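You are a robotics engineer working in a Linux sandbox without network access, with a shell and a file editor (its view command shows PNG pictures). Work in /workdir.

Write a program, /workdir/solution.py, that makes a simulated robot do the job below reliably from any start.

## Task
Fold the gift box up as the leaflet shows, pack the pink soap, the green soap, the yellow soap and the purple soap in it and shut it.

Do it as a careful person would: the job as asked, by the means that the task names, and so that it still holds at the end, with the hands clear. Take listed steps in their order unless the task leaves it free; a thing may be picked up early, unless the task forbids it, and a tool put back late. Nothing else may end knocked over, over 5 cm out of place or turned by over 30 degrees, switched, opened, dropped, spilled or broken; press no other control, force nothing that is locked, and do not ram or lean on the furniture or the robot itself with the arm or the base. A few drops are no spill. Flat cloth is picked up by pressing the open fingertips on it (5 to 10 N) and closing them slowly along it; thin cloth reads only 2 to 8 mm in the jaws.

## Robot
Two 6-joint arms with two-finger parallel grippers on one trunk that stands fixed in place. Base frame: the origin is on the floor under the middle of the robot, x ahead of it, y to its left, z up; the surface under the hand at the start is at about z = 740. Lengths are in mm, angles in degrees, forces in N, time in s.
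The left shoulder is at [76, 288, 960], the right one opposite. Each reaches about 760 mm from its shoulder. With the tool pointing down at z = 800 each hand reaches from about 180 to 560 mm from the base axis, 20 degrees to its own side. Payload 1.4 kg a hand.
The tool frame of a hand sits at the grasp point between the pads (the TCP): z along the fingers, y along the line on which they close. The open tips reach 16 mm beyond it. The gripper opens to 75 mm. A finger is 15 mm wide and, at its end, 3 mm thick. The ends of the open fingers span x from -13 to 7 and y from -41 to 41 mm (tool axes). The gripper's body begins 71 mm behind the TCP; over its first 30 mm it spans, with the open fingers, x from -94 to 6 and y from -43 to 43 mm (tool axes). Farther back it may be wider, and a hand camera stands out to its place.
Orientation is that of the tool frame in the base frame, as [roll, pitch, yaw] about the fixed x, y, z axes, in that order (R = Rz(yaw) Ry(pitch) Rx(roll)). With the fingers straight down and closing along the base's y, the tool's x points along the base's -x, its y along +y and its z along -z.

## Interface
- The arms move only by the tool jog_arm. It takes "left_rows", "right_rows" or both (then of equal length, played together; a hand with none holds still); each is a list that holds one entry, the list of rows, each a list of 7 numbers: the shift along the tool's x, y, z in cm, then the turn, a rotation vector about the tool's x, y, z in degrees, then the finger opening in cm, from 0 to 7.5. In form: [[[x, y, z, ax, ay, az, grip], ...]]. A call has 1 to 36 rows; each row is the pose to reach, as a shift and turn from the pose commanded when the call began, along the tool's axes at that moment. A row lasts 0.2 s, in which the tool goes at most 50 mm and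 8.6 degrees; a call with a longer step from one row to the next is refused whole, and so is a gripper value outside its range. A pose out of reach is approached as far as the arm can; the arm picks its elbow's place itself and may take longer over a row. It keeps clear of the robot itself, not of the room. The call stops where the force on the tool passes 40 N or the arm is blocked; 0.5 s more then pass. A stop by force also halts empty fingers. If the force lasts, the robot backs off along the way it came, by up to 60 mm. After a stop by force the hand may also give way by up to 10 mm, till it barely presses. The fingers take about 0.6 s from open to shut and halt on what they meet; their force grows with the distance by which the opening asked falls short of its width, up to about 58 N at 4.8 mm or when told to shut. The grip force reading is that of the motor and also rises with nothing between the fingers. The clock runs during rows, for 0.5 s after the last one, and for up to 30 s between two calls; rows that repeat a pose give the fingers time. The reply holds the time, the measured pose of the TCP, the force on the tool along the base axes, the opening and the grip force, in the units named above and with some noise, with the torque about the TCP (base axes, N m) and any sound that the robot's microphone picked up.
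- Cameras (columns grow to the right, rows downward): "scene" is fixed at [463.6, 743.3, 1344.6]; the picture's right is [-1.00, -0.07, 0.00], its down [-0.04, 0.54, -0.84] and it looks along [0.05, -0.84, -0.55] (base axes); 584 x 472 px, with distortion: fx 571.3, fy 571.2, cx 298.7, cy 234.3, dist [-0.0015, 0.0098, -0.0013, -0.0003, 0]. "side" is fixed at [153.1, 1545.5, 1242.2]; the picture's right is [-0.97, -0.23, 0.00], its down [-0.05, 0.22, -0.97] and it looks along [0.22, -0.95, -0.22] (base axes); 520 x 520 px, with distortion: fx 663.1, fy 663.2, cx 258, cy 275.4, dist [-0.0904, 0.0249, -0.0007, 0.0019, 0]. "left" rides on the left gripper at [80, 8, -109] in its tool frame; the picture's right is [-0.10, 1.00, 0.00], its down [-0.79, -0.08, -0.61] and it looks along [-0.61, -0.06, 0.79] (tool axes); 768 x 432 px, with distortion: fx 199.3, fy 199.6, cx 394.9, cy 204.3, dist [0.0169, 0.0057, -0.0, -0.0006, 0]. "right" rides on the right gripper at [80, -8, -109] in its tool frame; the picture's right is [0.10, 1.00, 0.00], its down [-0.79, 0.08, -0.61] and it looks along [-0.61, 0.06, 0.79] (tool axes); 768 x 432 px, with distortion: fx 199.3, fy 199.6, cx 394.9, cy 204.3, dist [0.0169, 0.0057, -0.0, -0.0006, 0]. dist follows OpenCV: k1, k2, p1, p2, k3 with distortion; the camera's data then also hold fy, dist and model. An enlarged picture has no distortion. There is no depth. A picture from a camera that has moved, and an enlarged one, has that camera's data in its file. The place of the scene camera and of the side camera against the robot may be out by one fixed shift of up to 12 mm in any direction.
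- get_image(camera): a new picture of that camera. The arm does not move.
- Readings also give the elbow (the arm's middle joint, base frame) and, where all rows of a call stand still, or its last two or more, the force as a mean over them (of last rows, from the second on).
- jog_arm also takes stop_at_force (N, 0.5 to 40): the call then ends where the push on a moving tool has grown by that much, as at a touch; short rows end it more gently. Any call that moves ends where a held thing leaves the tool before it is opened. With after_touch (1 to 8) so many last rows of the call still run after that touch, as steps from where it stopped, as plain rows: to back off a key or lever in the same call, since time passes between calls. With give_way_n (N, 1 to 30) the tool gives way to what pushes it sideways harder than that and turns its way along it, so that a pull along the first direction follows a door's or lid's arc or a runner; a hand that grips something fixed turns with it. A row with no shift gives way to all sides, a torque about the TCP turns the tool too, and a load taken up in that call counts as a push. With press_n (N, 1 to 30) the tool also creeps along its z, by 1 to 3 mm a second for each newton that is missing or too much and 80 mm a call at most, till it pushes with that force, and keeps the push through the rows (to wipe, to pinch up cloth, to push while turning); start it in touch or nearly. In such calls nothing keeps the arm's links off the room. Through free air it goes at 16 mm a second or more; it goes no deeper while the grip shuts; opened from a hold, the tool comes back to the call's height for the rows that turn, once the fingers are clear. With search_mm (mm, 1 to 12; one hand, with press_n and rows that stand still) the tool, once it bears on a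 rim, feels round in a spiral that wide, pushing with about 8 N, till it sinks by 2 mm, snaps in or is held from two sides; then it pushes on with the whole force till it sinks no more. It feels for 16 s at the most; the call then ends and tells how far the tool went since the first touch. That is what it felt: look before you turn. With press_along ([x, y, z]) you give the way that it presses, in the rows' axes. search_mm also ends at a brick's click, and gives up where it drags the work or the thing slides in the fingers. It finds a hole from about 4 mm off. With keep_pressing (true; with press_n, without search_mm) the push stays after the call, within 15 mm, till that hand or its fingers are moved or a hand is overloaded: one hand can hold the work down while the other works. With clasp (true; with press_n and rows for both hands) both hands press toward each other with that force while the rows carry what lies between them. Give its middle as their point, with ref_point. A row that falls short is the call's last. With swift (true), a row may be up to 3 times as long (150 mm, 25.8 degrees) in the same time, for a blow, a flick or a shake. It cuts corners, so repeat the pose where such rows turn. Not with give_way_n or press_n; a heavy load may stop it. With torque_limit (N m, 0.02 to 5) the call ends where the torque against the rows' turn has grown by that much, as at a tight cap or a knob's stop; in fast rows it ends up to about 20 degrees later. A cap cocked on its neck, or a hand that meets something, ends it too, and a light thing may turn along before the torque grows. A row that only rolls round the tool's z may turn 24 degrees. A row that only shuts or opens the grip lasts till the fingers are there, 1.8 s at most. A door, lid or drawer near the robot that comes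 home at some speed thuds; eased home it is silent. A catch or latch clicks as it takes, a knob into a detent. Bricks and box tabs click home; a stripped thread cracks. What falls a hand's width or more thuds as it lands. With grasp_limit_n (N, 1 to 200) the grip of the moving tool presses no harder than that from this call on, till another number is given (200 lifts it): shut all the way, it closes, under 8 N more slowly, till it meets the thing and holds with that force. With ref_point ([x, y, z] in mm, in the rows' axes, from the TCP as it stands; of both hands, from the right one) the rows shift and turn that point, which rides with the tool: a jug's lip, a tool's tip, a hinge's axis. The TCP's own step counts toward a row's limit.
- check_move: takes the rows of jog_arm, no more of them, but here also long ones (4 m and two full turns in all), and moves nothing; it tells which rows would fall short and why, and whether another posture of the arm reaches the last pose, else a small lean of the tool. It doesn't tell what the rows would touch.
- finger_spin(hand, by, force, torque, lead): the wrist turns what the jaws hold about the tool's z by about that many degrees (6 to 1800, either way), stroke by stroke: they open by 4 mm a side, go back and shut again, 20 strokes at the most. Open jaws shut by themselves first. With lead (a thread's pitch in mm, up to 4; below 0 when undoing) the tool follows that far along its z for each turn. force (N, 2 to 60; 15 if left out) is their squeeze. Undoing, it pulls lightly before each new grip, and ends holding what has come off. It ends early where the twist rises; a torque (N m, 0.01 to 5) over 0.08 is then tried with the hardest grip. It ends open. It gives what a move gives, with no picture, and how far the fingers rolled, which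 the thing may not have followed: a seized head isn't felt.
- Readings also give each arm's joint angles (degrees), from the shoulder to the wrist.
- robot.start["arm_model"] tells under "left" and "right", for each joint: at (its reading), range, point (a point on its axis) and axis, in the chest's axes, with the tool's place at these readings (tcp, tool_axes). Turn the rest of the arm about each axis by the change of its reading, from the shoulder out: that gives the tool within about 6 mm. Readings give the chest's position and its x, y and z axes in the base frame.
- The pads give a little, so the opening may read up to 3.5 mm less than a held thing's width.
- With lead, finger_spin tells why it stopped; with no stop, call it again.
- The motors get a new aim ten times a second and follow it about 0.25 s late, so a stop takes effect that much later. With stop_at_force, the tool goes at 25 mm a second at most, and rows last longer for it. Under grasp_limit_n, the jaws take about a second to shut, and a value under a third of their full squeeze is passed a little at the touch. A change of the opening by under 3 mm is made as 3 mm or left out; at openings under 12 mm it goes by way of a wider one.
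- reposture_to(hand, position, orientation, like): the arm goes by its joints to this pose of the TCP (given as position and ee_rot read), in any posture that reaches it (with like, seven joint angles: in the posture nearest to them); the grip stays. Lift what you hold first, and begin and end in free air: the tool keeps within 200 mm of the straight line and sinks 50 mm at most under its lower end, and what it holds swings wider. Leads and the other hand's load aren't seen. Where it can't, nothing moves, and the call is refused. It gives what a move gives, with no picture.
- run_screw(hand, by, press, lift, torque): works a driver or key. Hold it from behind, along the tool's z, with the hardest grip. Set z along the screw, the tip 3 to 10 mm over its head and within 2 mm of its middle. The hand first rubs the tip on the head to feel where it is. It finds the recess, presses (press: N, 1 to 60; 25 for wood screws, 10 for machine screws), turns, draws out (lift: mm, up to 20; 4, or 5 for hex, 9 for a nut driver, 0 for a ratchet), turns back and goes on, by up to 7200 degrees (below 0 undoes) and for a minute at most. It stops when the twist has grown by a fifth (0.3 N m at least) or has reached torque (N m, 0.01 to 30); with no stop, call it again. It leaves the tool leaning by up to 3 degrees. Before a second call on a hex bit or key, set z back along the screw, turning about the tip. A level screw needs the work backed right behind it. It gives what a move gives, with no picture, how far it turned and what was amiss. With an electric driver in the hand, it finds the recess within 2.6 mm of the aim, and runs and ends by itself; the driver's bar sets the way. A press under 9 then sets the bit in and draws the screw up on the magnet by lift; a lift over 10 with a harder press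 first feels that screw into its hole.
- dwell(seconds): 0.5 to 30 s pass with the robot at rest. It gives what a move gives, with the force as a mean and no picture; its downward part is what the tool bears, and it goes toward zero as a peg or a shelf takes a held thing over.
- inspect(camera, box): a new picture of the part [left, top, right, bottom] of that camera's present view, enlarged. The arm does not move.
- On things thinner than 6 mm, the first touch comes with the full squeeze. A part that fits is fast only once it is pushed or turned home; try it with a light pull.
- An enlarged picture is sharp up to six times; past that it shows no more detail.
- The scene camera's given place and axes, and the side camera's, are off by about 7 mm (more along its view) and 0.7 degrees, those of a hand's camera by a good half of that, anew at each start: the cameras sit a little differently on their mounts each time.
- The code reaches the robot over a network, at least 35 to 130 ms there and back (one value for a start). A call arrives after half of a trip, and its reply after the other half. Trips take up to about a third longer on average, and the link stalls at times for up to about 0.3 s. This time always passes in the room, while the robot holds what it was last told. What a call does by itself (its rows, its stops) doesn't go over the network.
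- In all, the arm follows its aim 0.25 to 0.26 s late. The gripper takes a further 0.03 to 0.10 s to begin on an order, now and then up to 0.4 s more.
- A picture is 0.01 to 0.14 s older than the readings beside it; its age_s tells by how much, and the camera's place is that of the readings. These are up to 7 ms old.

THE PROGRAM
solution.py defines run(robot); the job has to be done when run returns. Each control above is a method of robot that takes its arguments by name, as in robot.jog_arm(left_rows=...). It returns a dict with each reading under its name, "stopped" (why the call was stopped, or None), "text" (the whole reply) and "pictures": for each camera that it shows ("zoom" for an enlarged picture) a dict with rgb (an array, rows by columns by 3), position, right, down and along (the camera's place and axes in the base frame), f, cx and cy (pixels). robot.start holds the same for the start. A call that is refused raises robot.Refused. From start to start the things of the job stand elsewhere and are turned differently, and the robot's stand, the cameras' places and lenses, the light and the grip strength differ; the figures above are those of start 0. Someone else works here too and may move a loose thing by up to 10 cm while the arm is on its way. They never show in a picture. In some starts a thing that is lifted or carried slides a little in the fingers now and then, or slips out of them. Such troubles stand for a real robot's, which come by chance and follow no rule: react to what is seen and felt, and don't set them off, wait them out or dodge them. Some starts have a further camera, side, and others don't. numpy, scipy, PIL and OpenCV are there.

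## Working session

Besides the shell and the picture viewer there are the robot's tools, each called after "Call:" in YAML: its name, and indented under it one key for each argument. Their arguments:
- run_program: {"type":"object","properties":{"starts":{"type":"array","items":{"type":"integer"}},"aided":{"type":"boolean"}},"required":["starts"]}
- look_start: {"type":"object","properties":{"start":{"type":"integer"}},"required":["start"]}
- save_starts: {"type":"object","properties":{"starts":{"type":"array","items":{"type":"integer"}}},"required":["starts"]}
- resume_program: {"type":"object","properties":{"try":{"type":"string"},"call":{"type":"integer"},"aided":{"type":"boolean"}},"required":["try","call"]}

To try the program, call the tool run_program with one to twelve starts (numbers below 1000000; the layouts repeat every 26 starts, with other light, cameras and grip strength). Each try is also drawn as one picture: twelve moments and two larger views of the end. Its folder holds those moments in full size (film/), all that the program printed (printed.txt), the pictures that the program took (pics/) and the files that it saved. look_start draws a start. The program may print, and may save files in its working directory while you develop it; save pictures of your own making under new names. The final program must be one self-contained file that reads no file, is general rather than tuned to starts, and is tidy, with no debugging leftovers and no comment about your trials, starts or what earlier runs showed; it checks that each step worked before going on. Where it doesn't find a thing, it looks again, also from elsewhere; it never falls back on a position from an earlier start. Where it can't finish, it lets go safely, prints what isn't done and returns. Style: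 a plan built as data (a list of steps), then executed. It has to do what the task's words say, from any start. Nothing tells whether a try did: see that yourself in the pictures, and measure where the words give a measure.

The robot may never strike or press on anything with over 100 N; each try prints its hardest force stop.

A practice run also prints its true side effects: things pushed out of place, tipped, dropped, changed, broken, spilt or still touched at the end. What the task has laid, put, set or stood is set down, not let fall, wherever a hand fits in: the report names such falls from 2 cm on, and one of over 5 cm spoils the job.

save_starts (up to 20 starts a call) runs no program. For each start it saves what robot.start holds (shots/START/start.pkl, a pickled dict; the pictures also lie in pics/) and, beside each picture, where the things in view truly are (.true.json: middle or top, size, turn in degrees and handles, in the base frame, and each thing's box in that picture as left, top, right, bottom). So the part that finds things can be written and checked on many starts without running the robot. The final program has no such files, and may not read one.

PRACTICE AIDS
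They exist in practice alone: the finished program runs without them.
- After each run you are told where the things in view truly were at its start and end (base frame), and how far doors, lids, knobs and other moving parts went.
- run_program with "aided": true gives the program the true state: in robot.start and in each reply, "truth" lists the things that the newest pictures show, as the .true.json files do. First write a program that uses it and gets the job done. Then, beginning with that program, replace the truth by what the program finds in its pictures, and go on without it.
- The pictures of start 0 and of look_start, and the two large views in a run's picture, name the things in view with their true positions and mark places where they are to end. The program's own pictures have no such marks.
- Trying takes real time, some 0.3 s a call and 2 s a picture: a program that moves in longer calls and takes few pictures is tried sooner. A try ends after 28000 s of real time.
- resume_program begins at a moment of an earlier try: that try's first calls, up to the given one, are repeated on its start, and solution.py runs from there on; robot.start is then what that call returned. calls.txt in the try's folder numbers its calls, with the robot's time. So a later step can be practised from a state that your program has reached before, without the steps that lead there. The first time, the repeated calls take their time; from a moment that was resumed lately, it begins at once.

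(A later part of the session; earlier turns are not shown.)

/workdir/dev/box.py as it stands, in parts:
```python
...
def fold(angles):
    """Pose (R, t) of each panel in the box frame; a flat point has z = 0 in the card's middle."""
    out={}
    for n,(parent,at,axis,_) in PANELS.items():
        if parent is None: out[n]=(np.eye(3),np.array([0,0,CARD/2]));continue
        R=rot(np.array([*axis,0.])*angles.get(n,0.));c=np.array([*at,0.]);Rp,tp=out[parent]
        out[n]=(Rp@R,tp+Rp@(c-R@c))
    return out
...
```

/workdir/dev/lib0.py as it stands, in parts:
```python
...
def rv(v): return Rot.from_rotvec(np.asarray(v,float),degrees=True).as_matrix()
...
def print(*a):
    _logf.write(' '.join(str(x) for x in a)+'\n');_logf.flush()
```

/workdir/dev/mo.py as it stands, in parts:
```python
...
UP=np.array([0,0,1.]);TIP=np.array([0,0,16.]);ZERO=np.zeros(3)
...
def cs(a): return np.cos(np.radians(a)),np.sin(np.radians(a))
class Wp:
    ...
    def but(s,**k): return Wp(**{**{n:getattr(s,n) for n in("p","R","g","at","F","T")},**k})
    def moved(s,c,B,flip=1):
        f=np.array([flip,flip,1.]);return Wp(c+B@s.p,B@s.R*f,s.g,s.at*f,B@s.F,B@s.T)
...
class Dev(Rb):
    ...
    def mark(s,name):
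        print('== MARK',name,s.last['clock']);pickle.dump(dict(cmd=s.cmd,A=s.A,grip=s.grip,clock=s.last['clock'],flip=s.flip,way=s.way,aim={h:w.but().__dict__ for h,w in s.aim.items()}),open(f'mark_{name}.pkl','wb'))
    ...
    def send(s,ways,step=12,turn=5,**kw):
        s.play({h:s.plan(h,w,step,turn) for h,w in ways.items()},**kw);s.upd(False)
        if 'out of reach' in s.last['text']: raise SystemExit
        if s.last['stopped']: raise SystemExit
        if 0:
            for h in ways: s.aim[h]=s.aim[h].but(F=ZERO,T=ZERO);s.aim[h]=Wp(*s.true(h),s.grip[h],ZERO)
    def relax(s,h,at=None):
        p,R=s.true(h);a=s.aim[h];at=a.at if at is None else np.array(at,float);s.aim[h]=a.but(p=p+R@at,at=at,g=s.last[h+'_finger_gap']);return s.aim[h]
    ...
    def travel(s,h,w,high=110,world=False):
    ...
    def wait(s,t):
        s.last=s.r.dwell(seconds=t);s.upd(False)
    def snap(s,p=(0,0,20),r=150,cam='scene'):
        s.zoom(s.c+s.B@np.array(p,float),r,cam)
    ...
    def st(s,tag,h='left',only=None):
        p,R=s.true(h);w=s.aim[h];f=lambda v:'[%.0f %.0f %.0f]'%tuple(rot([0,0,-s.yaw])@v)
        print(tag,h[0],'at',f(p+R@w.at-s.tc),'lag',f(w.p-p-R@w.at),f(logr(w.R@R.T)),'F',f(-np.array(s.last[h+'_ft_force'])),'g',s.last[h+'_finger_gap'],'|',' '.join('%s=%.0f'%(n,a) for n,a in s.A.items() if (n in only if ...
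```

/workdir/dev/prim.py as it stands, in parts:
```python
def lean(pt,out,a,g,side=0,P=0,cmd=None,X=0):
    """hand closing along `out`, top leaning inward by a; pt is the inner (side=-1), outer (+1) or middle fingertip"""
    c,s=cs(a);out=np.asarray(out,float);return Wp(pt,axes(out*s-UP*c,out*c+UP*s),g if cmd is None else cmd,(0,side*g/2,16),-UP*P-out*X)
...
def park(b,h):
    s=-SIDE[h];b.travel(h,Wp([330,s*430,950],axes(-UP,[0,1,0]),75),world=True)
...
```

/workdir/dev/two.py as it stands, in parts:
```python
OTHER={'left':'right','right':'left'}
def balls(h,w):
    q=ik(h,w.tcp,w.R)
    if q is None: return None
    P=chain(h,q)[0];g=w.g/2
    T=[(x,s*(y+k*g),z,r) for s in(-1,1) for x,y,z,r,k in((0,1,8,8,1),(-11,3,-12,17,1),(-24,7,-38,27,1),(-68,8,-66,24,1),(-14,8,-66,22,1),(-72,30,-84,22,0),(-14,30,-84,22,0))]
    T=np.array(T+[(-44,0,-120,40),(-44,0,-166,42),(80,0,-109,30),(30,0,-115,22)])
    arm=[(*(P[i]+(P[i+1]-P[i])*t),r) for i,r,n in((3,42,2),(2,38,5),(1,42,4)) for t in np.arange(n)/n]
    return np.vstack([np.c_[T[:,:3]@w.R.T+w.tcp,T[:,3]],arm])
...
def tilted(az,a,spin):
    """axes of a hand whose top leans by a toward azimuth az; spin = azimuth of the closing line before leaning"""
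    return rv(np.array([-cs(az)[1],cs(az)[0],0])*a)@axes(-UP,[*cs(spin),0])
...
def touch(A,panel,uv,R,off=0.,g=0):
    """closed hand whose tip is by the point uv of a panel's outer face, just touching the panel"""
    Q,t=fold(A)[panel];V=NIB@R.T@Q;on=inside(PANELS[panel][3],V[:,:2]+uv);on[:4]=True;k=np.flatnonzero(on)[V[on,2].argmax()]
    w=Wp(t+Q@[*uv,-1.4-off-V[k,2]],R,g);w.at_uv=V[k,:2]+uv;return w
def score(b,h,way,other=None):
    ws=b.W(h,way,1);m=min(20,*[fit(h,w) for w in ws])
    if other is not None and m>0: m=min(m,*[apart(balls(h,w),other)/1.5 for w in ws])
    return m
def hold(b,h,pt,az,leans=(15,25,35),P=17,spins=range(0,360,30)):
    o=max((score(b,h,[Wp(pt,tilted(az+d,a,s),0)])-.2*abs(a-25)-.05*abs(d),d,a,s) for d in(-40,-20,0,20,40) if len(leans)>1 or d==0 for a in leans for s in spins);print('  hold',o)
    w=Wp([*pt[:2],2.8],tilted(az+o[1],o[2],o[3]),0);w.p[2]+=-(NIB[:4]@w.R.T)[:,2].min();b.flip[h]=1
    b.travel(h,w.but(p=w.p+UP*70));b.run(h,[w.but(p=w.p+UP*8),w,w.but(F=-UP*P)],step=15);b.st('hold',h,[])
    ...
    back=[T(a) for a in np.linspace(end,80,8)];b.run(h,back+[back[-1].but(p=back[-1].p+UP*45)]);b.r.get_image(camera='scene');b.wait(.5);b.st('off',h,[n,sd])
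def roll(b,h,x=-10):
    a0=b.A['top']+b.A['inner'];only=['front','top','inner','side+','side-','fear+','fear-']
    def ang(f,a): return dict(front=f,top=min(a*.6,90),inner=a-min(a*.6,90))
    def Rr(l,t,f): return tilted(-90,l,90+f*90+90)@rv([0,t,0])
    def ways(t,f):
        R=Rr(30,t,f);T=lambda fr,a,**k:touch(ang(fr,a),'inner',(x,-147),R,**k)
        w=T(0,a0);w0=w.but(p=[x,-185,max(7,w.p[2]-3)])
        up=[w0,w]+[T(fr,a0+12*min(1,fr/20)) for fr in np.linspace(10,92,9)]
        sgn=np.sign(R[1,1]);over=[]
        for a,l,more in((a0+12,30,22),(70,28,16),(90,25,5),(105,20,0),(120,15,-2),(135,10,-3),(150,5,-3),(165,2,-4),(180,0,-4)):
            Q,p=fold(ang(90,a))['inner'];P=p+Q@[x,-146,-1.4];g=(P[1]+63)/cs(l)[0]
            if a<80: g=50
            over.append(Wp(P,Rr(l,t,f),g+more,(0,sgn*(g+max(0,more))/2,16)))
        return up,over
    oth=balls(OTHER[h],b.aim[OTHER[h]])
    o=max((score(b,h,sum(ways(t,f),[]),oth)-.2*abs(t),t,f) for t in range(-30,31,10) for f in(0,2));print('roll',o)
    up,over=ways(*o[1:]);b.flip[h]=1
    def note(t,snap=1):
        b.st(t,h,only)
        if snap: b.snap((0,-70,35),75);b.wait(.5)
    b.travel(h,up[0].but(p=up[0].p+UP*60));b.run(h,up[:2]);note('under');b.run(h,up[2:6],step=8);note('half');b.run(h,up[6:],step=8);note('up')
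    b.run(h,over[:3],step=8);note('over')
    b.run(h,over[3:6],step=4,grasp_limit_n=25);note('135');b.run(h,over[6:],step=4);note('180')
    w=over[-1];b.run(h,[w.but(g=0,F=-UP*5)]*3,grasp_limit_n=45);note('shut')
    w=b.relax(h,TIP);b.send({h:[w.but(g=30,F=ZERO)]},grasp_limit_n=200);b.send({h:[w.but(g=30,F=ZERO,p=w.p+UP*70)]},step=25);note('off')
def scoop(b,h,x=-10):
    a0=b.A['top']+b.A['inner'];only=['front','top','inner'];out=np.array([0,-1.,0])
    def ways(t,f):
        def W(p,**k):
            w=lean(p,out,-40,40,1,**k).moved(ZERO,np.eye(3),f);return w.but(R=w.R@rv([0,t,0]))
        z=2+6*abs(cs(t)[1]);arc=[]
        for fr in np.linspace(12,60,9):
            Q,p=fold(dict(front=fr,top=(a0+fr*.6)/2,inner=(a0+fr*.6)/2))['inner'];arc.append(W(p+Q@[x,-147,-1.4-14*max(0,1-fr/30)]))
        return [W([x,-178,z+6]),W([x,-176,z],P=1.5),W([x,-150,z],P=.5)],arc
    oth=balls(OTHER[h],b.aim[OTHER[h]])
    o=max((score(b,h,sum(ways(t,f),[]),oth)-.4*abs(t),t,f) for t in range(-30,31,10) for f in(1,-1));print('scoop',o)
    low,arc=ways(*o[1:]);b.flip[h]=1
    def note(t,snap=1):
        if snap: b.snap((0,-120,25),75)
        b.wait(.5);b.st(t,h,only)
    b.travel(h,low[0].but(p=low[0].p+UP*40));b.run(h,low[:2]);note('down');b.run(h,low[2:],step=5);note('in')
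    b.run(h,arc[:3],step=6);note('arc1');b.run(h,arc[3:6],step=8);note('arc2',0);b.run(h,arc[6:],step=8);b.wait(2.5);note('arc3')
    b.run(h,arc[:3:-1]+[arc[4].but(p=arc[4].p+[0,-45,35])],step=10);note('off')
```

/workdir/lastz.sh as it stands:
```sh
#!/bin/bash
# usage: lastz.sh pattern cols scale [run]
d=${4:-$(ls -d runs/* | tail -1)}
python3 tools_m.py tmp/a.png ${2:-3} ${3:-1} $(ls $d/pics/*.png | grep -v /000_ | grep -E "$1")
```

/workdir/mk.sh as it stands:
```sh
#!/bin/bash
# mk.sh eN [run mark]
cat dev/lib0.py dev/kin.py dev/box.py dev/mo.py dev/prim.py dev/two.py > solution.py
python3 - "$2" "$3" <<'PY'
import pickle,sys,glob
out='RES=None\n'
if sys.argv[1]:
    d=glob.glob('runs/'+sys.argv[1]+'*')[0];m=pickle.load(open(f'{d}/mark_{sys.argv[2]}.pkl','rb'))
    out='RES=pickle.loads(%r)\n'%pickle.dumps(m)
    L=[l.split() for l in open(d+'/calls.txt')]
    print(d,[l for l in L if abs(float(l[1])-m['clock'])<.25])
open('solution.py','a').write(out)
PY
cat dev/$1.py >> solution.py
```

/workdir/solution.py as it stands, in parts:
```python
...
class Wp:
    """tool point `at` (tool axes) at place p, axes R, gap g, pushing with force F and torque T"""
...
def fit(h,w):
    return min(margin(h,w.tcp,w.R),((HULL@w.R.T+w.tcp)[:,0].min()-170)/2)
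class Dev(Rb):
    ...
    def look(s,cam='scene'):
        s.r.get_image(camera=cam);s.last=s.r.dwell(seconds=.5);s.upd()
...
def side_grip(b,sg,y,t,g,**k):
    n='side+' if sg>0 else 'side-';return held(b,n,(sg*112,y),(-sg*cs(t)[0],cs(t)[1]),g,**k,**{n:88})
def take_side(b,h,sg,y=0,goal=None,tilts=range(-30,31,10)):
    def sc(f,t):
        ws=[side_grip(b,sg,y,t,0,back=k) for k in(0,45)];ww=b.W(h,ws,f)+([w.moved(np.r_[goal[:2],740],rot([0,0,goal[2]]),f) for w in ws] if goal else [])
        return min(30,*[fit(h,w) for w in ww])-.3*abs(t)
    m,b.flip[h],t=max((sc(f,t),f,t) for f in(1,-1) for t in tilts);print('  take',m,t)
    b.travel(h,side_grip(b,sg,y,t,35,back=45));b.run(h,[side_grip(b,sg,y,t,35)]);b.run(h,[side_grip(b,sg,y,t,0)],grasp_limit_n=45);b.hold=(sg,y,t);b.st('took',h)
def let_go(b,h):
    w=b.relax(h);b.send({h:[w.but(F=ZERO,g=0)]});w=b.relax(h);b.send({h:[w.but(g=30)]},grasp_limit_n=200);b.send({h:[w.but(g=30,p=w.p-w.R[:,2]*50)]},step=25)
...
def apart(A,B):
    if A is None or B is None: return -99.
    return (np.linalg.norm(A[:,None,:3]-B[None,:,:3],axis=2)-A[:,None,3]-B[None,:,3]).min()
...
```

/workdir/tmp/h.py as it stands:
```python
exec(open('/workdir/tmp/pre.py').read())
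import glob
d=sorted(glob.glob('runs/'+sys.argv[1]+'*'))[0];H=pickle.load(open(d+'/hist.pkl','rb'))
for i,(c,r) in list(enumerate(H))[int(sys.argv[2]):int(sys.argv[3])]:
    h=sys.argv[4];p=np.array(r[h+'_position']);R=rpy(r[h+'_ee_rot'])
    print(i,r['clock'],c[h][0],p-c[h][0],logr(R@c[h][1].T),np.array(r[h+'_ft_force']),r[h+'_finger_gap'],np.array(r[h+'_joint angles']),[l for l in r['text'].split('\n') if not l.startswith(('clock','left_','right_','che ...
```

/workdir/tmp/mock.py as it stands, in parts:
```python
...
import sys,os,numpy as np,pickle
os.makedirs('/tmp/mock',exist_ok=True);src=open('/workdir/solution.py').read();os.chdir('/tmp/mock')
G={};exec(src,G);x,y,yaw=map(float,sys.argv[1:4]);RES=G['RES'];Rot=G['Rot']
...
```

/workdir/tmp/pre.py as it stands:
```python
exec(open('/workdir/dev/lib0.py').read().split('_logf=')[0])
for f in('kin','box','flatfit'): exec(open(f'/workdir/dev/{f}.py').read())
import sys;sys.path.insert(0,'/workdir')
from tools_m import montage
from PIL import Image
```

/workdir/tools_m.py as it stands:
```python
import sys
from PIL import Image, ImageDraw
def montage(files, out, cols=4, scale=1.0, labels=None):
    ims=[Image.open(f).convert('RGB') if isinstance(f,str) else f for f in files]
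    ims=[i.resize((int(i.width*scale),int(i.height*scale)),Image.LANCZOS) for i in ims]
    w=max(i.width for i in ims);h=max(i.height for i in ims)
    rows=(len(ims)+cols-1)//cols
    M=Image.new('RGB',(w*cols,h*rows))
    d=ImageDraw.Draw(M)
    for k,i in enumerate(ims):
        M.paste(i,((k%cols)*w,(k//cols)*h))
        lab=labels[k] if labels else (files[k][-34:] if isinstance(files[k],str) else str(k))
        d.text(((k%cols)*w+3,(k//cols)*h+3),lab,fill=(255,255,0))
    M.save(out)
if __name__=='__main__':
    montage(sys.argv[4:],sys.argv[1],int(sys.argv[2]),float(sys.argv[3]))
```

```bash
cd /workdir; python3 - <<'E'
s=open('dev/two.py').read()
a=s.index('def scoop')
s=s[:a]+'''def scoop(b,h,x=0,N=7):
    only=['front','top','inner'];out=np.array([0,-1.,0])
    def ways(t,f):
        def W(p,l,**k):
            w=lean(p,out,-l,40,1,**k).moved(ZERO,np.eye(3),f);return w.but(R=w.R@rv([0,t,0]))
        z=.6+6*abs(cs(t)[1]);arc=[]
        for fr,l,n,deep in((2,12,N,0),(6,12,N,0),(12,16,N,0),(18,22,N,0),(25,28,N*.8,3),(32,30,3,10),(42,30,2,14),(52,30,2,16),(62,30,2,16)):
            Q,p=fold(dict(front=fr,top=fr*.45,inner=fr*.45))['inner'];arc.append(W(p+Q@[x,-163.5+deep,-1.4]+UP*z*(deep<5),l,X=n))
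        return [W([x,-171,z+6],12),W([x,-170,z],12,P=2),W([x,-163.5,z],12,P=2,X=N+1),W([x,-163.5,z],12,P=0,X=N)],arc
    oth=balls(OTHER[h],b.aim[OTHER[h]])
    o=max((score(b,h,sum(ways(t,f),[]),oth)-1.*abs(t),t,f) for t in range(-20,21,10) for f in(1,-1));print('scoop',o)
    low,arc=ways(*o[1:]);b.flip[h]=1
    def note(t,snap=1):
        if snap: b.snap((0,-130,25),60)
        b.wait(.5);b.st(t,h,only)
    b.travel(h,low[0].but(p=low[0].p+UP*40));b.run(h,low[:2]);note('down',0);b.run(h,low[2:],step=5);note('in')
    b.run(h,arc[:3],step=8);note('arc1');b.run(h,arc[3:6],step=8);note('arc2');b.run(h,arc[6:],step=8);b.wait(2.5);note('arc3')
    b.run(h,[w.but(F=ZERO) for w in arc[:5:-1]]+[arc[6].but(F=ZERO,p=arc[6].p+[0,-50,35])],step=10);note('off')
'''
open('dev/two.py','w').write(s)
E
cat > dev/e9.py <<'E'
def run(robot):
    b=Dev(robot);park(b,'right')
    hold(b,'left',(0,15,0),90,leans=(22,),spins=(90,270));b.wait(.5);b.mark('held')
    scoop(b,'right');b.mark('scooped')
E
./mk.sh e9 037 ears; python3 tmp/mock.py 404 141 -1
```

```text
runs/037_start22 [['159', '313.3', 's', 'dwell']]
  hold (19.4, 0, 22, 90)
== MARK held 0
scoop (20.0, 0, -1)
== MARK scooped 0
```

Call:
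resume_program:
  try: "037_start22"
  call: 159
  aided: true

```text
start 22: the program ran to its end; ended at 355 s after 26 calls; force stops 0; side effects: rounds tray was pushed out of place; gift box is still touched; picture: runs/041_start22/film.png
truly, at the start (base frame, mm): gift box middle [401.0, 130.0, 741.0], turned -90.0 degrees; soap middle [421.0, -88.0, 754.0], turned 79.0 degrees; gift box inside top [403.0, 130.0, 743.0], turned -90.0 degrees; soap middle [488.0, -101.0, 754.0], turned 119.0 degrees; soap middle [554.0, -113.0, 754.0], turned 159.0 degrees; soap middle [621.0, -126.0, 754.0], turned -161.0 degrees; gift box front wall middle [316.0, 130.0, 741.0], turned to -0.0 degrees (shut 90.0, open 0.0); gift box left front ear middle [314.0, 241.0, 741.0], turned to -0.0 degrees (shut 90.0, open 0.0); gift box left side middle [402.0, 241.0, 741.0], turned to -0.0 degrees (shut 90.0, open 0.0); gift box wall top middle [288.0, 130.0, 741.0], turned to -0.0 degrees (shut 90.0, open 0.0); gift box inner wall middle [261.0, 130.0, 741.0], turned to -0.0 degrees (shut 90.0, open 0.0); gift box back wall middle [487.0, 130.0, 741.0], turned to -0.0 degrees (shut 90.0, open 0.0); gift box left back ear middle [487.0, 240.0, 741.0], turned to 0.0 degrees (shut 90.0, open 0.0); gift box right front ear middle [314.0, 20.0, 741.0], turned to -0.0 degrees (shut 90.0, open 0.0); gift box right side middle [401.0, 19.0, 741.0], turned to -0.0 degrees (shut 90.0, open 0.0); soap tray middle [521.0, -107.0, 745.0], turned -101.0 degrees
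truly, at the end (base frame, mm): gift box middle [405.0, 142.0, 741.0], turned -1.0 degrees; soap middle [499.0, -79.0, 754.0], turned 67.0 degrees; gift box inside top [405.0, 143.0, 743.0], turned -1.0 degrees; soap middle [562.0, -105.0, 754.0], turned 107.0 degrees; soap middle [624.0, -131.0, 754.0], turned 147.0 degrees; soap middle [687.0, -157.0, 754.0], turned -173.0 degrees; gift box back wall middle [406.0, 227.0, 741.0], turned to 0.0 degrees (shut 90.0, open 0.0); gift box right back ear middle [476.0, 201.0, 774.0], turned to 84.9 degrees (shut 90.0, open 0.0); gift box left back ear middle [336.0, 205.0, 773.0], turned to 82.0 degrees (shut 90.0, open 0.0); gift box right side middle [500.0, 139.0, 764.0], turned to 67.8 degrees (shut 90.0, open 0.0); gift box left side middle [310.0, 144.0, 764.0], turned to 69.5 degrees (shut 90.0, open 0.0); gift box front wall middle [403.0, 56.0, 742.0], turned to 1.5 degrees (shut 90.0, open 0.0); gift box right front ear middle [472.0, 78.0, 775.0], turned to 81.7 degrees (shut 90.0, open 0.0); gift box left front ear middle [335.0, 81.0, 774.0], turned to 81.6 degrees (shut 90.0, open 0.0); gift box inner wall middle [401.0, 1.0, 743.0], turned to -0.5 degrees (shut 90.0, open 0.0); gift box wall top middle [402.0, 28.0, 743.0], turned to -0.8 degrees (shut 90.0, open 0.0)
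truly, parts that move: gift box front wall turns from 90 (shut) to 0 (open) degrees: -0 at the start, -0 to 9.4 on the way, 1.5 at the end; gift box left front ear turns from 90 (shut) to 0 (open) degrees: -0 at the start, -0 to 81.6 on the way, 81.6 at the end; gift box left side turns from 90 (shut) to 0 (open) degrees: -0 at the start, -0 to 69.5 on the way, 69.5 at the end; gift box wall top turns from 90 (shut) to 0 (open) degrees: -0 at the start, -0.8 to 8.8 on the way, -0.8 at the end; gift box inner wall turns from 90 (shut) to 0 (open) degrees: -0 at the start, -0.5 to 8 on the way, -0.5 at the end; gift box back wall turns from 90 (shut) to 0 (open) degrees: -0 at the start, -0.1 to -0 on the way, 0 at the end; gift box left back ear turns from 90 (shut) to 0 (open) degrees: 0 at the start, 0 to 82.1 on the way, 82 at the end; gift box right front ear turns from 90 (shut) to 0 (open) degrees: -0 at the start, -0 to 81.8 on the way, 81.7 at the end
```

```bash
cd /workdir; d=$(ls -d runs/* | tail -1); echo $d; cat $d/log.txt; ./lastz.sh zoom 3 0.7
```

```text
runs/041_start22
  hold (19.4, 0, 22, 90)
hold l at [-2 15 3] lag [2 -0 1] [-0 -0 -0] F [4 -0 -20] g 0.0 | side+=68 side-=70 fear+=82 fear-=82 bear+=85 bear-=82 | 404 141 -1 
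== MARK held 326.5
scoop (20.0, 0, -1)
down r at [-3 -171 1] lag [3 1 0] [0 -0 0] F [-0 1 -5] g 40.0 | front=0 top=-0 inner=0 | 404 141 -1 
in r at [-3 -163 3] lag [3 -0 -2] [-0 -1 -0] F [2 8 -1] g 40.4 | front=1 top=-0 inner=0 | 404 141 -1 
arc1 r at [-3 -158 31] lag [2 -1 -0] [0 -0 -0] F [-1 5 0] g 40.4 | front=9 top=9 inner=8 | 405 141 -1 
arc2 r at [2 -111 71] lag [-3 -16 -8] [-3 1 -1] F [-0 1 -0] g 40.0 | front=2 top=-1 inner=-0 | 405 142 -1 
arc3 r at [1 -61 85] lag [-2 -11 -6] [-2 1 -1] F [2 -0 0] g 40.0 | front=2 top=-1 inner=-0 | 405 142 -1 
off r at [-2 -160 104] lag [1 1 3] [0 -0 0] F [-1 -1 -0] g 40.0 | front=2 top=-1 inner=-0 | 405 142 -1 
== MARK scooped 354.6
```

View /workdir/tmp/a.png

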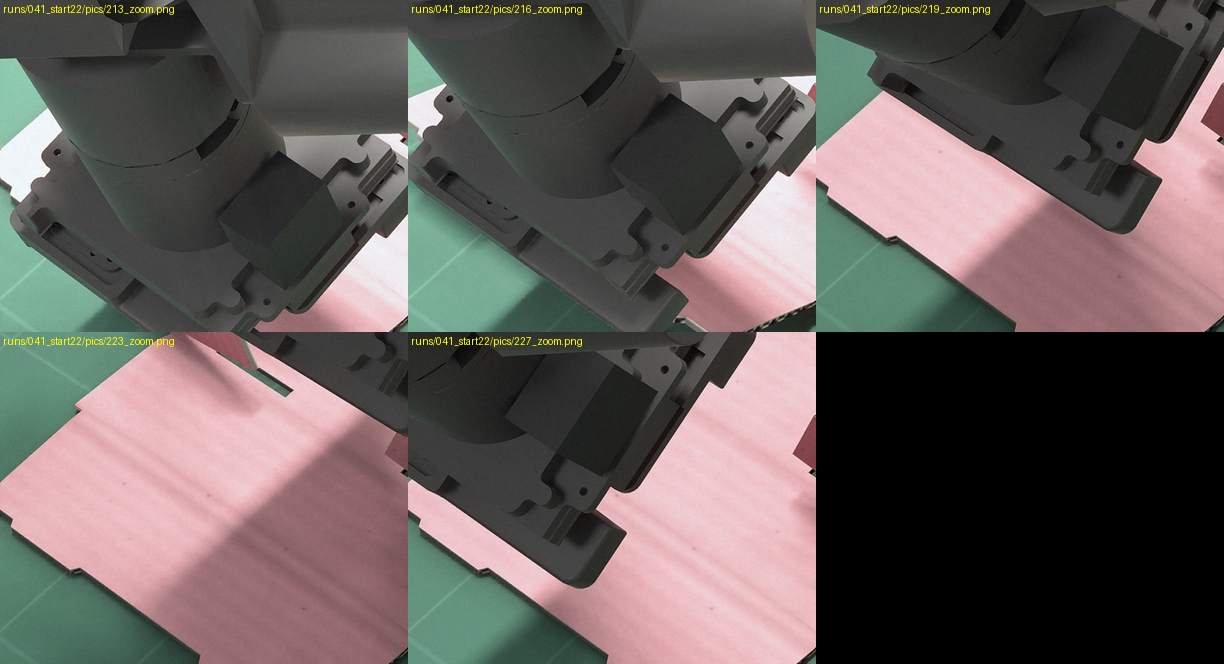

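```bash
cd /workdir; cat > dev/e10.py <<'E'
def run(robot):
    b=Dev(robot);h='right';b.flip[h]=-1;out=np.array([0,-1.,0]);only=['front','top','inner']
    W=lambda y,z,l,**k:lean([0,y,z],out,-l,40,1,**k)
    b.travel(h,W(-172,40,12));b.r.get_image(camera='right')
    for l0,l1,N,H in((30,30,7,12),(30,30,11,12),(12,30,10,18),(40,40,8,8),(12,12,12,20),(20,35,6,18)):
        print(l0,l1,N,H)
        b.run(h,[W(-172,8,l0),W(-170,1,l0),W(-169,1,l0,P=2),W(-163.5,1,l0,P=2,X=N)],step=8);b.st(' in',h,only)
        b.run(h,[W(-163,1+H/2,(l0+l1)/2,X=N)],step=3);b.st(' half',h,only)
        b.run(h,[W(-162,1+H,l1,X=N)],step=3);b.st(' up',h,only);b.wait(2);b.st(' wait',h,only)
        b.relax(h);w=b.aim[h];b.send({h:[w.but(F=ZERO)]});b.run(h,[W(-180,H,l1)],step=5)
        if sum(b.A[n] for n in only)>2.5:
            b.run(h,[W(-180,60,20),W(-150,60,20),W(-150,3,20,P=3)]);b.wait(1);b.run(h,[W(-150,20,20),W(-175,20,20)]);b.st(' flat',h,only)
E
./mk.sh e10 041 held; python3 tmp/mock.py 404 141 -1
```

```text
runs/041_start22 [['165', '326.5', 's', 'dwell']]
30 30 7 12
30 30 11 12
12 30 10 18
40 40 8 8
12 12 12 20
20 35 6 18
```

Call:
resume_program:
  try: "041_start22"
  call: 165
  aided: true

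```text
start 22: the program ran to its end; ended at 409 s after 43 calls; force stops 0; side effects: rounds tray was pushed out of place; gift box is still touched; picture: runs/042_start22/film.png
truly, at the start (base frame, mm): gift box middle [401.0, 130.0, 741.0], turned -90.0 degrees; soap middle [421.0, -88.0, 754.0], turned 79.0 degrees; gift box inside top [403.0, 130.0, 743.0], turned -90.0 degrees; soap middle [488.0, -101.0, 754.0], turned 119.0 degrees; soap middle [554.0, -113.0, 754.0], turned 159.0 degrees; soap middle [621.0, -126.0, 754.0], turned -161.0 degrees; gift box front wall middle [316.0, 130.0, 741.0], turned to -0.0 degrees (shut 90.0, open 0.0); gift box left front ear middle [314.0, 241.0, 741.0], turned to -0.0 degrees (shut 90.0, open 0.0); gift box left side middle [402.0, 241.0, 741.0], turned to -0.0 degrees (shut 90.0, open 0.0); gift box wall top middle [288.0, 130.0, 741.0], turned to -0.0 degrees (shut 90.0, open 0.0); gift box inner wall middle [261.0, 130.0, 741.0], turned to -0.0 degrees (shut 90.0, open 0.0); gift box back wall middle [487.0, 130.0, 741.0], turned to -0.0 degrees (shut 90.0, open 0.0); gift box left back ear middle [487.0, 240.0, 741.0], turned to 0.0 degrees (shut 90.0, open 0.0); gift box right front ear middle [314.0, 20.0, 741.0], turned to -0.0 degrees (shut 90.0, open 0.0); gift box right side middle [401.0, 19.0, 741.0], turned to -0.0 degrees (shut 90.0, open 0.0); soap tray middle [521.0, -107.0, 745.0], turned -101.0 degrees
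truly, at the end (base frame, mm): gift box middle [405.0, 148.0, 741.0], turned -1.0 degrees; soap middle [499.0, -79.0, 754.0], turned 67.0 degrees; gift box inside top [405.0, 150.0, 743.0], turned -1.0 degrees; soap middle [562.0, -105.0, 754.0], turned 107.0 degrees; soap middle [624.0, -131.0, 754.0], turned 147.0 degrees; soap middle [687.0, -157.0, 754.0], turned -173.0 degrees; gift box inner wall middle [403.0, 8.0, 742.0], turned to -0.3 degrees (shut 90.0, open 0.0); gift box back wall middle [407.0, 234.0, 741.0], turned to 0.0 degrees (shut 90.0, open 0.0); gift box wall top middle [403.0, 35.0, 742.0], turned to -0.3 degrees (shut 90.0, open 0.0); gift box right back ear middle [477.0, 208.0, 774.0], turned to 84.7 degrees (shut 90.0, open 0.0); gift box left back ear middle [336.0, 212.0, 773.0], turned to 81.8 degrees (shut 90.0, open 0.0); gift box right side middle [501.0, 147.0, 764.0], turned to 67.8 degrees (shut 90.0, open 0.0); gift box left side middle [310.0, 150.0, 764.0], turned to 69.5 degrees (shut 90.0, open 0.0); gift box front wall middle [404.0, 63.0, 742.0], turned to 0.3 degrees (shut 90.0, open 0.0); gift box right front ear middle [473.0, 85.0, 775.0], turned to 81.7 degrees (shut 90.0, open 0.0); gift box left front ear middle [336.0, 87.0, 774.0], turned to 81.5 degrees (shut 90.0, open 0.0)
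truly, parts that move: gift box front wall turns from 90 (shut) to 0 (open) degrees: -0 at the start, -0 to 5.5 on the way, 0.3 at the end; gift box left front ear turns from 90 (shut) to 0 (open) degrees: -0 at the start, -0 to 81.6 on the way, 81.5 at the end; gift box left side turns from 90 (shut) to 0 (open) degrees: -0 at the start, -0 to 69.5 on the way, 69.5 at the end; gift box wall top turns from 90 (shut) to 0 (open) degrees: -0 at the start, -0.3 to 10.6 on the way, -0.3 at the end; gift box inner wall turns from 90 (shut) to 0 (open) degrees: -0 at the start, -0.3 to 10 on the way, -0.3 at the end; gift box back wall turns from 90 (shut) to 0 (open) degrees: -0 at the start, -0.1 to -0 on the way, 0 at the end; gift box left back ear turns from 90 (shut) to 0 (open) degrees: 0 at the start, 0 to 82.1 on the way, 81.8 at the end; gift box right front ear turns from 90 (shut) to 0 (open) degrees: -0 at the start, -0 to 81.8 on the way, 81.7 at the end
```

```bash
cd /workdir; d=$(ls -d runs/* | tail -1); echo $d; cat $d/log.txt; head -3 runs/041*/calls.txt; sed -n 160,168p runs/041*/calls.txt
```

```text
runs/042_start22
30 30 7 12
 in r at [2 -162 1] lag [-2 -1 -0] [0 0 -0] F [4 10 -1] g 40.4 | front=0 top=-0 inner=0 | 404 141 -1 
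 half r at [2 -163 6] lag [-2 -0 1] [0 -0 -0] F [1 5 1] g 40.4 | front=2 top=1 inner=0 | 404 141 -1 
 up r at [3 -132 29] lag [-3 -30 -16] [-5 2 -2] F [1 1 1] g 40.0 | front=1 top=1 inner=1 | 404 141 -1 
 wait r at [4 -132 29] lag [-4 -30 -16] [-5 2 -2] F [1 0 1] g 40.0 | front=1 top=1 inner=1 | 404 141 -1 
 flat r at [-1 -176 17] lag [1 1 3] [0 -0 0] F [-1 -1 -0] g 40.0 | front=0 top=-0 inner=0 | 404 141 -1 
30 30 11 12
 in r at [5 -113 24] lag [-5 -51 -23] [-9 3 -3] F [-4 -1 1] g 40.0 | front=0 top=-0 inner=0 | 404 141 -1 
 half r at [7 -109 35] lag [-7 -54 -28] [-10 3 -3] F [-3 -1 1] g 40.0 | front=0 top=-0 inner=0 | 404 141 -1 
 up r at [7 -108 41] lag [-7 -54 -28] [-10 3 -3] F [-2 -1 2] g 40.0 | front=0 top=-0 inner=0 | 404 141 -1 
 wait r at [7 -108 41] lag [-7 -54 -28] [-10 3 -3] F [-1 -0 1] g 40.0 | front=0 top=-0 inner=0 | 404 141 -1 
12 30 10 18
 in r at [0 -164 1] lag [-1 -1 -0] [-0 0 0] F [-3 6 -1] g 40.8 | front=0 top=-0 inner=0 | 405 142 -1 
 half r at [1 -164 10] lag [-2 -1 -0] [0 1 0] F [-6 6 -0] g 40.8 | front=3 top=2 inner=2 | 405 143 -1 
 up r at [-1 -131 34] lag [-0 -33 -15] [-7 2 -3] F [-2 0 3] g 40.0 | front=-0 top=0 inner=0 | 405 143 -1 
 wait r at [-1 -123 38] lag [-0 -41 -19] [-8 2 -3] F [1 1 1] g 40.0 | front=-0 top=0 inner=0 | 405 143 -1 
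40 40 8 8
 in r at [1 -137 15] lag [-2 -28 -14] [-5 2 -2] F [5 3 -3] g 40.0 | front=0 top=-0 inner=0 | 405 143 -1 
 half r at [2 -133 25] lag [-3 -32 -20] [-6 2 -3] F [-2 -0 2] g 40.0 | front=0 top=-0 inner=0 | 405 143 -1 
 up r at [3 -132 30] lag [-4 -32 -21] [-6 2 -3] F [-5 -2 3] g 40.0 | front=0 top=-0 inner=0 | 405 143 -1 
 wait r at [3 -132 29] lag [-4 -32 -20] [-6 2 -3] F [-0 -0 1] g 40.0 | front=0 top=-0 inner=0 | 405 143 -1 
12 12 12 20
 in r at [0 -165 2] lag [-1 -6 -1] [-1 0 0] F [-4 8 -0] g 40.8 | front=0 top=-0 inner=0 | 405 148 -1 
 half r at [1 -164 15] lag [-2 -6 -4] [-1 0 -0] F [-6 7 0] g 40.8 | front=3 top=5 inner=4 | 405 148 -1 
 up r at [1 -161 27] lag [-2 -8 -6] [-1 0 -0] F [4 11 -1] g 40.8 | front=5 top=10 inner=10 | 405 148 -1 
 wait r at [1 -160 27] lag [-2 -9 -6] [-1 0 -0] F [-0 9 -1] g 40.8 | front=6 top=11 inner=10 | 405 148 -1 
20 35 6 18
 in r at [3 -146 6] lag [-4 -25 -5] [-4 2 -1] F [-5 -3 2] g 40.0 | front=0 top=-0 inner=-0 | 405 148 -1 
 half r at [2 -138 24] lag [-3 -32 -14] [-6 2 -2] F [-4 -2 1] g 40.0 | front=0 top=-0 inner=-0 | 405 148 -1 
 up r at [2 -143 33] lag [-3 -26 -14] [-5 2 -2] F [-1 -1 1] g 40.0 | front=0 top=-0 inner=-0 | 405 148 -1 
 wait r at [2 -143 33] lag [-3 -26 -14] [-5 2 -2] F [-1 -0 -0] g 40.0 | front=0 top=-0 inner=-0 | 405 148 -1 
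1 0.1 s get_image
2 1.3 s dwell
3 4.5 s jog_arm
160 313.5 s get_image
161 314.6 s dwell
162 319.3 s jog_arm
163 322.9 s jog_arm
164 325.4 s jog_arm
165 326.5 s dwell
166 331.3 s jog_arm
167 332.9 s jog_arm
168 334.1 s dwell
```

```bash
cd /workdir
python3 - <<'E'
s=open('dev/two.py').read()
a=s.index('def roll')
s=s[:a]+'''def roll(b,h,sg,x,yg=20):
    o=OTHER[h];only=['front','top','inner','side+','side-','fear+','fear-']
    def ang(f,a): return dict(front=f,top=a/2,inner=a/2)
    def Rr(l,t,f): return tilted(-90,l,90+f*90+90)@rv([0,t,0])
    def ways(t,f):
        T=lambda fr,a,l,**k:touch(ang(fr,a),'inner',(x,-146),Rr(l,t,f),**k)
        w=T(12,12,40);low=[w.but(p=[x,-185,8]),w.but(p=[x,-153,7]),w.but(p=[x,-149,13])]
        up=[T(fr,a,l) for fr,a,l in((20,20,40),(30,25,38),(40,30,35),(50,33,32),(60,36,30),(70,39,30),(80,42,30),(92,45,30))]
        sgn=np.sign(w.R[1,1]);over=[]
        for a,l,more in((48,30,22),(70,28,16),(90,25,5),(105,20,0),(120,15,-2),(135,10,-3),(150,5,-3),(165,2,-4),(180,0,-4)):
            Q,p=fold(ang(90,a))['inner'];P=p+Q@[x,-146,-1.4];g=(P[1]+63)/cs(l)[0]
            if a<80: g=50
            over.append(Wp(P,Rr(l,t,f),g+more,(0,sgn*(g+max(0,more))/2,16)))
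        return low,up,over
    take_side(b,o,sg,yg,tilts=(-20,-30));G=side_grip(b,*b.hold,0);oth=balls(o,b.aim[o])
    m=max((score(b,h,sum(ways(t,f),[]),oth)-.2*abs(t),t,f) for t in range(-30,31,10) for f in(0,2));print('roll',m)
    low,up,over=ways(*m[1:]);b.flip[h]=1
    def note(t,snap=1):
        if snap: b.snap((0,-70,35),110);b.r.get_image(camera=h)
        b.wait(.5);b.st(t,h,only)
    b.run(o,[G.but(p=G.p+UP*38)]);b.travel(h,low[0].but(p=low[0].p+UP*40));b.run(h,low[:2]);note('under')
    b.send({o:b.W(o,[G,G.but(F=-UP*22)]),h:b.W(h,low[2:])},step=8);note('down');b.st('holder',o,[]);b.mark('under')
    for k in(0,2,4,6): b.run(h,up[k:k+2],step=8);note('up%d'%k,k==6)
    b.run(h,over[:1],step=8);note('open',0);b.run(h,over[1:3],step=8);note('over')
    b.run(h,over[3:6],step=4,grasp_limit_n=25);note('135');b.run(h,over[6:],step=4);note('180')
    w=over[-1];b.run(h,[w.but(g=0,F=-UP*5)]*3,grasp_limit_n=45);note('shut',0)
    w=b.relax(h,TIP);b.send({h:[w.but(g=30,F=ZERO)]},grasp_limit_n=200);b.send({h:[w.but(g=30,F=ZERO,p=w.p+UP*70)]},step=25);let_go(b,o);note('off')
'''
open('dev/two.py','w').write(s)
E
cat > dev/e9.py <<'E'
def run(robot):
    b=Dev(robot);park(b,'right')
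    roll(b,'right',1,10,10);park(b,'right');b.look();b.st('rolled');b.mark('rolled');b.snap()
E
./mk.sh e9 037 ears; python3 tmp/mock.py 404 141 -1; sed -i 's/right.,1,10,10/right'"'"',-1,-20,25/' solution.py;  python3 tmp/mock.py 404 141 -1; ./mk.sh e9 037 ears
```

```text
runs/037_start22 [['159', '313.3', 's', 'dwell']]
EXIT
  take 24.0 -20
roll (np.float64(-16.85973319496668), 0, 2)
== MARK under 0
UNREACHABLE right [411.5  -4.  796.5] [ 24.1  40.6 111.8   8.9  55.5 120.9]

  take 24.0 -20
roll (np.float64(-11.598734446663972), -30, 0)
== MARK under 0
== MARK rolled 0

runs/037_start22 [['159', '313.3', 's', 'dwell']]
```

```bash
cd /workdir; cat > tmp/t1.py <<'E'
import re
s=open('/workdir/solution.py').read()
s=s.replace("    low,up,over=ways(*m[1:])","    for t in(-30,-20,-10): print(b.flip,t,[(int(fit(h,w)),int(apart(balls(h,w),oth))) for w in b.W(h,sum(ways(t,0),[]),1)[1::3]+b.W(h,ways(t,0)[2][-1:],1)])\n    raise SystemExit\n    low,up,over=ways(*m[1:])")
open('/workdir/solution.py','w').write(s)
E
python3 tmp/t1.py; python3 tmp/mock.py 404 141 -1; sed -i 's/right.,1,10,10/right'"'"',-1,-20,25/' solution.py;  python3 tmp/mock.py 404 141 -1; ./mk.sh e9 037 ears
```

```text
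EXIT
  take 24.0 -20
roll (np.float64(-16.85973319496668), 0, 2)
{'left': -1, 'right': 1} -30 [(27, 146), (30, 113), (41, 61), (45, 20), (48, -11), (53, -26), (50, -19), (50, -19)]
{'left': -1, 'right': 1} -20 [(36, 129), (39, 105), (49, 53), (52, 12), (54, -25), (39, -33), (34, -25), (34, -25)]
{'left': -1, 'right': 1} -10 [(45, 112), (48, 90), (57, 42), (56, 5), (41, -29), (18, -19), (6, -11), (6, -11)]

EXIT
  take 24.0 -20
roll (np.float64(-11.598734446663972), -30, 0)
{'left': 1, 'right': 1} -30 [(28, 157), (32, 123), (42, 71), (47, 26), (49, 12), (60, -1), (59, -7), (59, -7)]
{'left': 1, 'right': 1} -20 [(37, 140), (40, 117), (50, 63), (54, 17), (57, 0), (49, -13), (44, -22), (44, -22)]
{'left': 1, 'right': 1} -10 [(46, 123), (49, 101), (58, 50), (61, 8), (51, -7), (32, -15), (24, -19), (24, -19)]

runs/037_start22 [['159', '313.3', 's', 'dwell']]
```

```bash
cd /workdir; python3 - <<'E'
s=open('dev/two.py').read()
s=s.replace("tilts=(-20,-30)","tilts=(-30,)")
s=s.replace("score(b,h,sum(ways(t,f),[]),oth)-.2*abs(t)","min(score(b,h,sum(ways(t,f),[])[:-5],oth),score(b,h,ways(t,f)[2]))-.2*abs(t)")
s=s.replace("b.run(h,over[1:3],step=8);note('over')","b.run(h,over[1:4],step=8,grasp_limit_n=25);note('over');let_go(b,o);park(b,o);b.wait(.5);b.mark('over')")
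s=s.replace("b.run(h,over[3:6],step=4,grasp_limit_n=25)","b.run(h,over[4:6],step=4,grasp_limit_n=25)")
s=s.replace("step=25);let_go(b,o);note('off')","step=25);note('off')")
open('dev/two.py','w').write(s)
E
sed -i "s/'right',1,10,10/'right',-1,-15,32/" dev/e9.py;  ./mk.sh e9 037 ears; python3 tmp/mock.py 404 141 -1
```

```text
runs/037_start22 [['159', '313.3', 's', 'dwell']]
  take 21.0 -30
roll (14.0, -30, 0)
== MARK under 0
== MARK over 0
== MARK rolled 0
```

Call:
resume_program:
  try: "037_start22"
  call: 159
  aided: true

```text
start 22: the program ran to its end; ended at 336 s after 9 calls; force stops 1, the hardest at 40 N; side effects: rounds tray was pushed out of place; gift box left side is still touched; picture: runs/043_start22/film.png
truly, at the start (base frame, mm): gift box middle [401.0, 130.0, 741.0], turned -90.0 degrees; soap middle [421.0, -88.0, 754.0], turned 79.0 degrees; gift box inside top [403.0, 130.0, 743.0], turned -90.0 degrees; soap middle [488.0, -101.0, 754.0], turned 119.0 degrees; soap middle [554.0, -113.0, 754.0], turned 159.0 degrees; soap middle [621.0, -126.0, 754.0], turned -161.0 degrees; gift box front wall middle [316.0, 130.0, 741.0], turned to -0.0 degrees (shut 90.0, open 0.0); gift box left front ear middle [314.0, 241.0, 741.0], turned to -0.0 degrees (shut 90.0, open 0.0); gift box left side middle [402.0, 241.0, 741.0], turned to -0.0 degrees (shut 90.0, open 0.0); gift box wall top middle [288.0, 130.0, 741.0], turned to -0.0 degrees (shut 90.0, open 0.0); gift box inner wall middle [261.0, 130.0, 741.0], turned to -0.0 degrees (shut 90.0, open 0.0); gift box back wall middle [487.0, 130.0, 741.0], turned to -0.0 degrees (shut 90.0, open 0.0); gift box left back ear middle [487.0, 240.0, 741.0], turned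 to 0.0 degrees (shut 90.0, open 0.0); gift box right front ear middle [314.0, 20.0, 741.0], turned to -0.0 degrees (shut 90.0, open 0.0); gift box right side middle [401.0, 19.0, 741.0], turned to -0.0 degrees (shut 90.0, open 0.0); soap tray middle [521.0, -107.0, 745.0], turned -101.0 degrees
truly, at the end (base frame, mm): gift box middle [406.0, 142.0, 764.0], turned -2.0 degrees; soap middle [499.0, -79.0, 754.0], turned 67.0 degrees; gift box inside top [406.0, 143.0, 766.0], turned -2.0 degrees; soap middle [562.0, -105.0, 754.0], turned 107.0 degrees; soap middle [625.0, -132.0, 754.0], turned 147.0 degrees; soap middle [688.0, -158.0, 754.0], turned -173.0 degrees; gift box left side middle [319.0, 144.0, 805.0], turned to 76.2 degrees (shut 90.0, open 0.0); gift box left back ear middle [348.0, 205.0, 806.0], turned to 82.0 degrees (shut 90.0, open 0.0); gift box inner wall middle [401.0, 1.0, 764.0], turned to 0.2 degrees (shut 90.0, open 0.0); gift box wall top middle [402.0, 28.0, 764.0], turned to -0.3 degrees (shut 90.0, open 0.0); gift box left front ear middle [346.0, 81.0, 806.0], turned to 81.5 degrees (shut 90.0, open 0.0); gift box back wall middle [408.0, 227.0, 764.0], turned to -0.0 degrees (shut 90.0, open 0.0); gift box front wall middle [403.0, 56.0, 764.0], turned to 0.1 degrees (shut 90.0, open 0.0); gift box left lid wing middle [313.0, 313.0, 783.0], turned to 0.1 degrees (shut 90.0, open 0.0); gift box right front ear middle [477.0, 77.0, 784.0], turned to 81.6 degrees (shut 90.0, open 0.0); gift box lid middle [411.0, 308.0, 764.0], turned to -0.0 degrees (shut 90.0, open 0.0)
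truly, parts that move: gift box front wall turns from 90 (shut) to 0 (open) degrees: -0 at the start, -0 to 0.1 on the way, 0.1 at the end; gift box left front ear turns from 90 (shut) to 0 (open) degrees: -0 at the start, -0 to 81.6 on the way, 81.5 at the end; gift box left side turns from 90 (shut) to 0 (open) degrees: -0 at the start, -0 to 87.5 on the way, 76.2 at the end; gift box wall top turns from 90 (shut) to 0 (open) degrees: -0 at the start, -0.3 to -0 on the way, -0.3 at the end; gift box inner wall turns from 90 (shut) to 0 (open) degrees: -0 at the start, -0 to 0.2 on the way, 0.2 at the end; gift box back wall turns from 90 (shut) to 0 (open) degrees: -0 at the start, -0.1 to -0 on the way, -0 at the end; gift box left back ear turns from 90 (shut) to 0 (open) degrees: 0 at the start, 0 to 82.1 on the way, 82 at the end; gift box right front ear turns from 90 (shut) to 0 (open) degrees: -0 at the start, -0 to 81.8 on the way, 81.6 at the end
```

```bash
cd /workdir; d=$(ls -d runs/* | tail -1); echo $d; cat $d/log.txt; ./lastz.sh zoom 4 0.55
```

```text
runs/043_start22
  take 21.0 -30
took l at [-92 29 25] lag [3 1 2] [-0 -0 0] F [-0 -2 -1] g 2.0 | side+=68 side-=88 fear+=82 fear-=82 bear+=85 bear-=82 | 405 142 -2 
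roll (14.0, -30, 0)
TEXT stops so far: 1, the hardest at 40 N
TEXT stopped in row 6 (right hand): the force on the tool passed its limit at 40 N (the readings are from after the stop); the commanded pose is now the measured one
STOP stopped in row 6 (right hand): the force on the tool passed its limit at 40 N (the readings are from after the stop); the commanded pose is now the measured one
Traceback (most recent call last):
  File "/workdir/tools_m.py", line 16, in <module>
    montage(sys.argv[4:],sys.argv[1],int(sys.argv[2]),float(sys.argv[3]))
    ~~~~~~~^^^^^^^^^^^^^^^^^^^^^^^^^^^^^^^^^^^^^^^^^^^^^^^^^^^^^^^^^^^^^^
  File "/workdir/tools_m.py", line 6, in montage
    w=max(i.width for i in ims);h=max(i.height for i in ims)
ValueError: max() iterable argument is empty
```

```bash
cd /workdir; python3 tmp/h.py 043 0 14 right | cut -c1-200; ls runs/043*/film; python3 -c "
from PIL import Image
im=Image.open('runs/043_start22/film.png');print(im.size);im.crop((0,400,1280,1000)).save('tmp/a.png')"
```

```text
0 319.3 [ 337.  -429.1  968. ] [ 0.3  1.5 -0.9] [0.4 0.3 0.3] [-0.5  0.5  0.5] 75.0 [-22.3  14.6   0.   90.6  73.1  88.7 -22.5] ["right joints allow a turn about the tool's z of: [150.0, -100.0]"]
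1 324.1 [ 337.  -429.1  968. ] [ 0.4  1.4 -0.8] [0.4 0.3 0.3] [-0.7  0.   0.8] 75.0 [-22.3  14.6   0.   90.6  73.1  88.7 -22.5] ["left joints allow a turn about the tool's z of: [30.0, -210.0]"]
2 325.6 [ 337.  -429.1  968. ] [ 0.4  1.4 -0.7] [0.4 0.3 0.3] [-0.7  0.6  0.3] 75.0 [-22.3  14.6   0.   90.6  73.1  88.7 -22.5] ["left joints allow a turn about the tool's z of: [40.0, -210.0]"]
3 327.3 [ 337.  -429.1  968. ] [ 0.4  1.3 -0.7] [0.4 0.3 0.3] [-0.3  1.6  0.1] 75.0 [-22.3  14.6   0.   90.6  73.1  88.7 -22.5] ["left joints allow a turn about the tool's z of: [40.0, -210.0]"]
4 328.9 [ 337.  -429.1  968. ] [ 0.5  1.3 -0.7] [0.4 0.3 0.3] [-0.8  0.3 -0.4] 75.0 [-22.3  14.6   0.   90.6  73.1  88.7 -22.5] ["left joints allow a turn about the tool's z of: [40.0, -210.0]"]
5 333.8 [381.2 -57.9 797. ] [ 3.4 -0.3  2.8] [-0.2 -0.3 -0.4] [-0.1 -1.8  3.5] 0.0 [ 17.   35.6   0.  131.6 -29.3  25.3 -46.9] ["right joints allow a turn about the tool's z of: [170.0, -70.0]"]
6 335.6 [386.6 -24.6 759.2] [ 19.6 -35.   33.1] [-2.5  6.4 -7.7] [ 2.7 -1.8  7.7] 0.0 [ 16.8  37.6   0.  128.7 -31.7  30.7 -35.9] ["right joints allow a turn about the tool's z of: [160.0, -80.0]", 's
00_312s.png
01_312s.png
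02_313s.png
03_313s.png
04_313s.png
05_313s.png
06_334s.png
07_334s.png
08_334s.png
09_334s.png
10_336s.png
11_336s.png
(1280, 1000)
```

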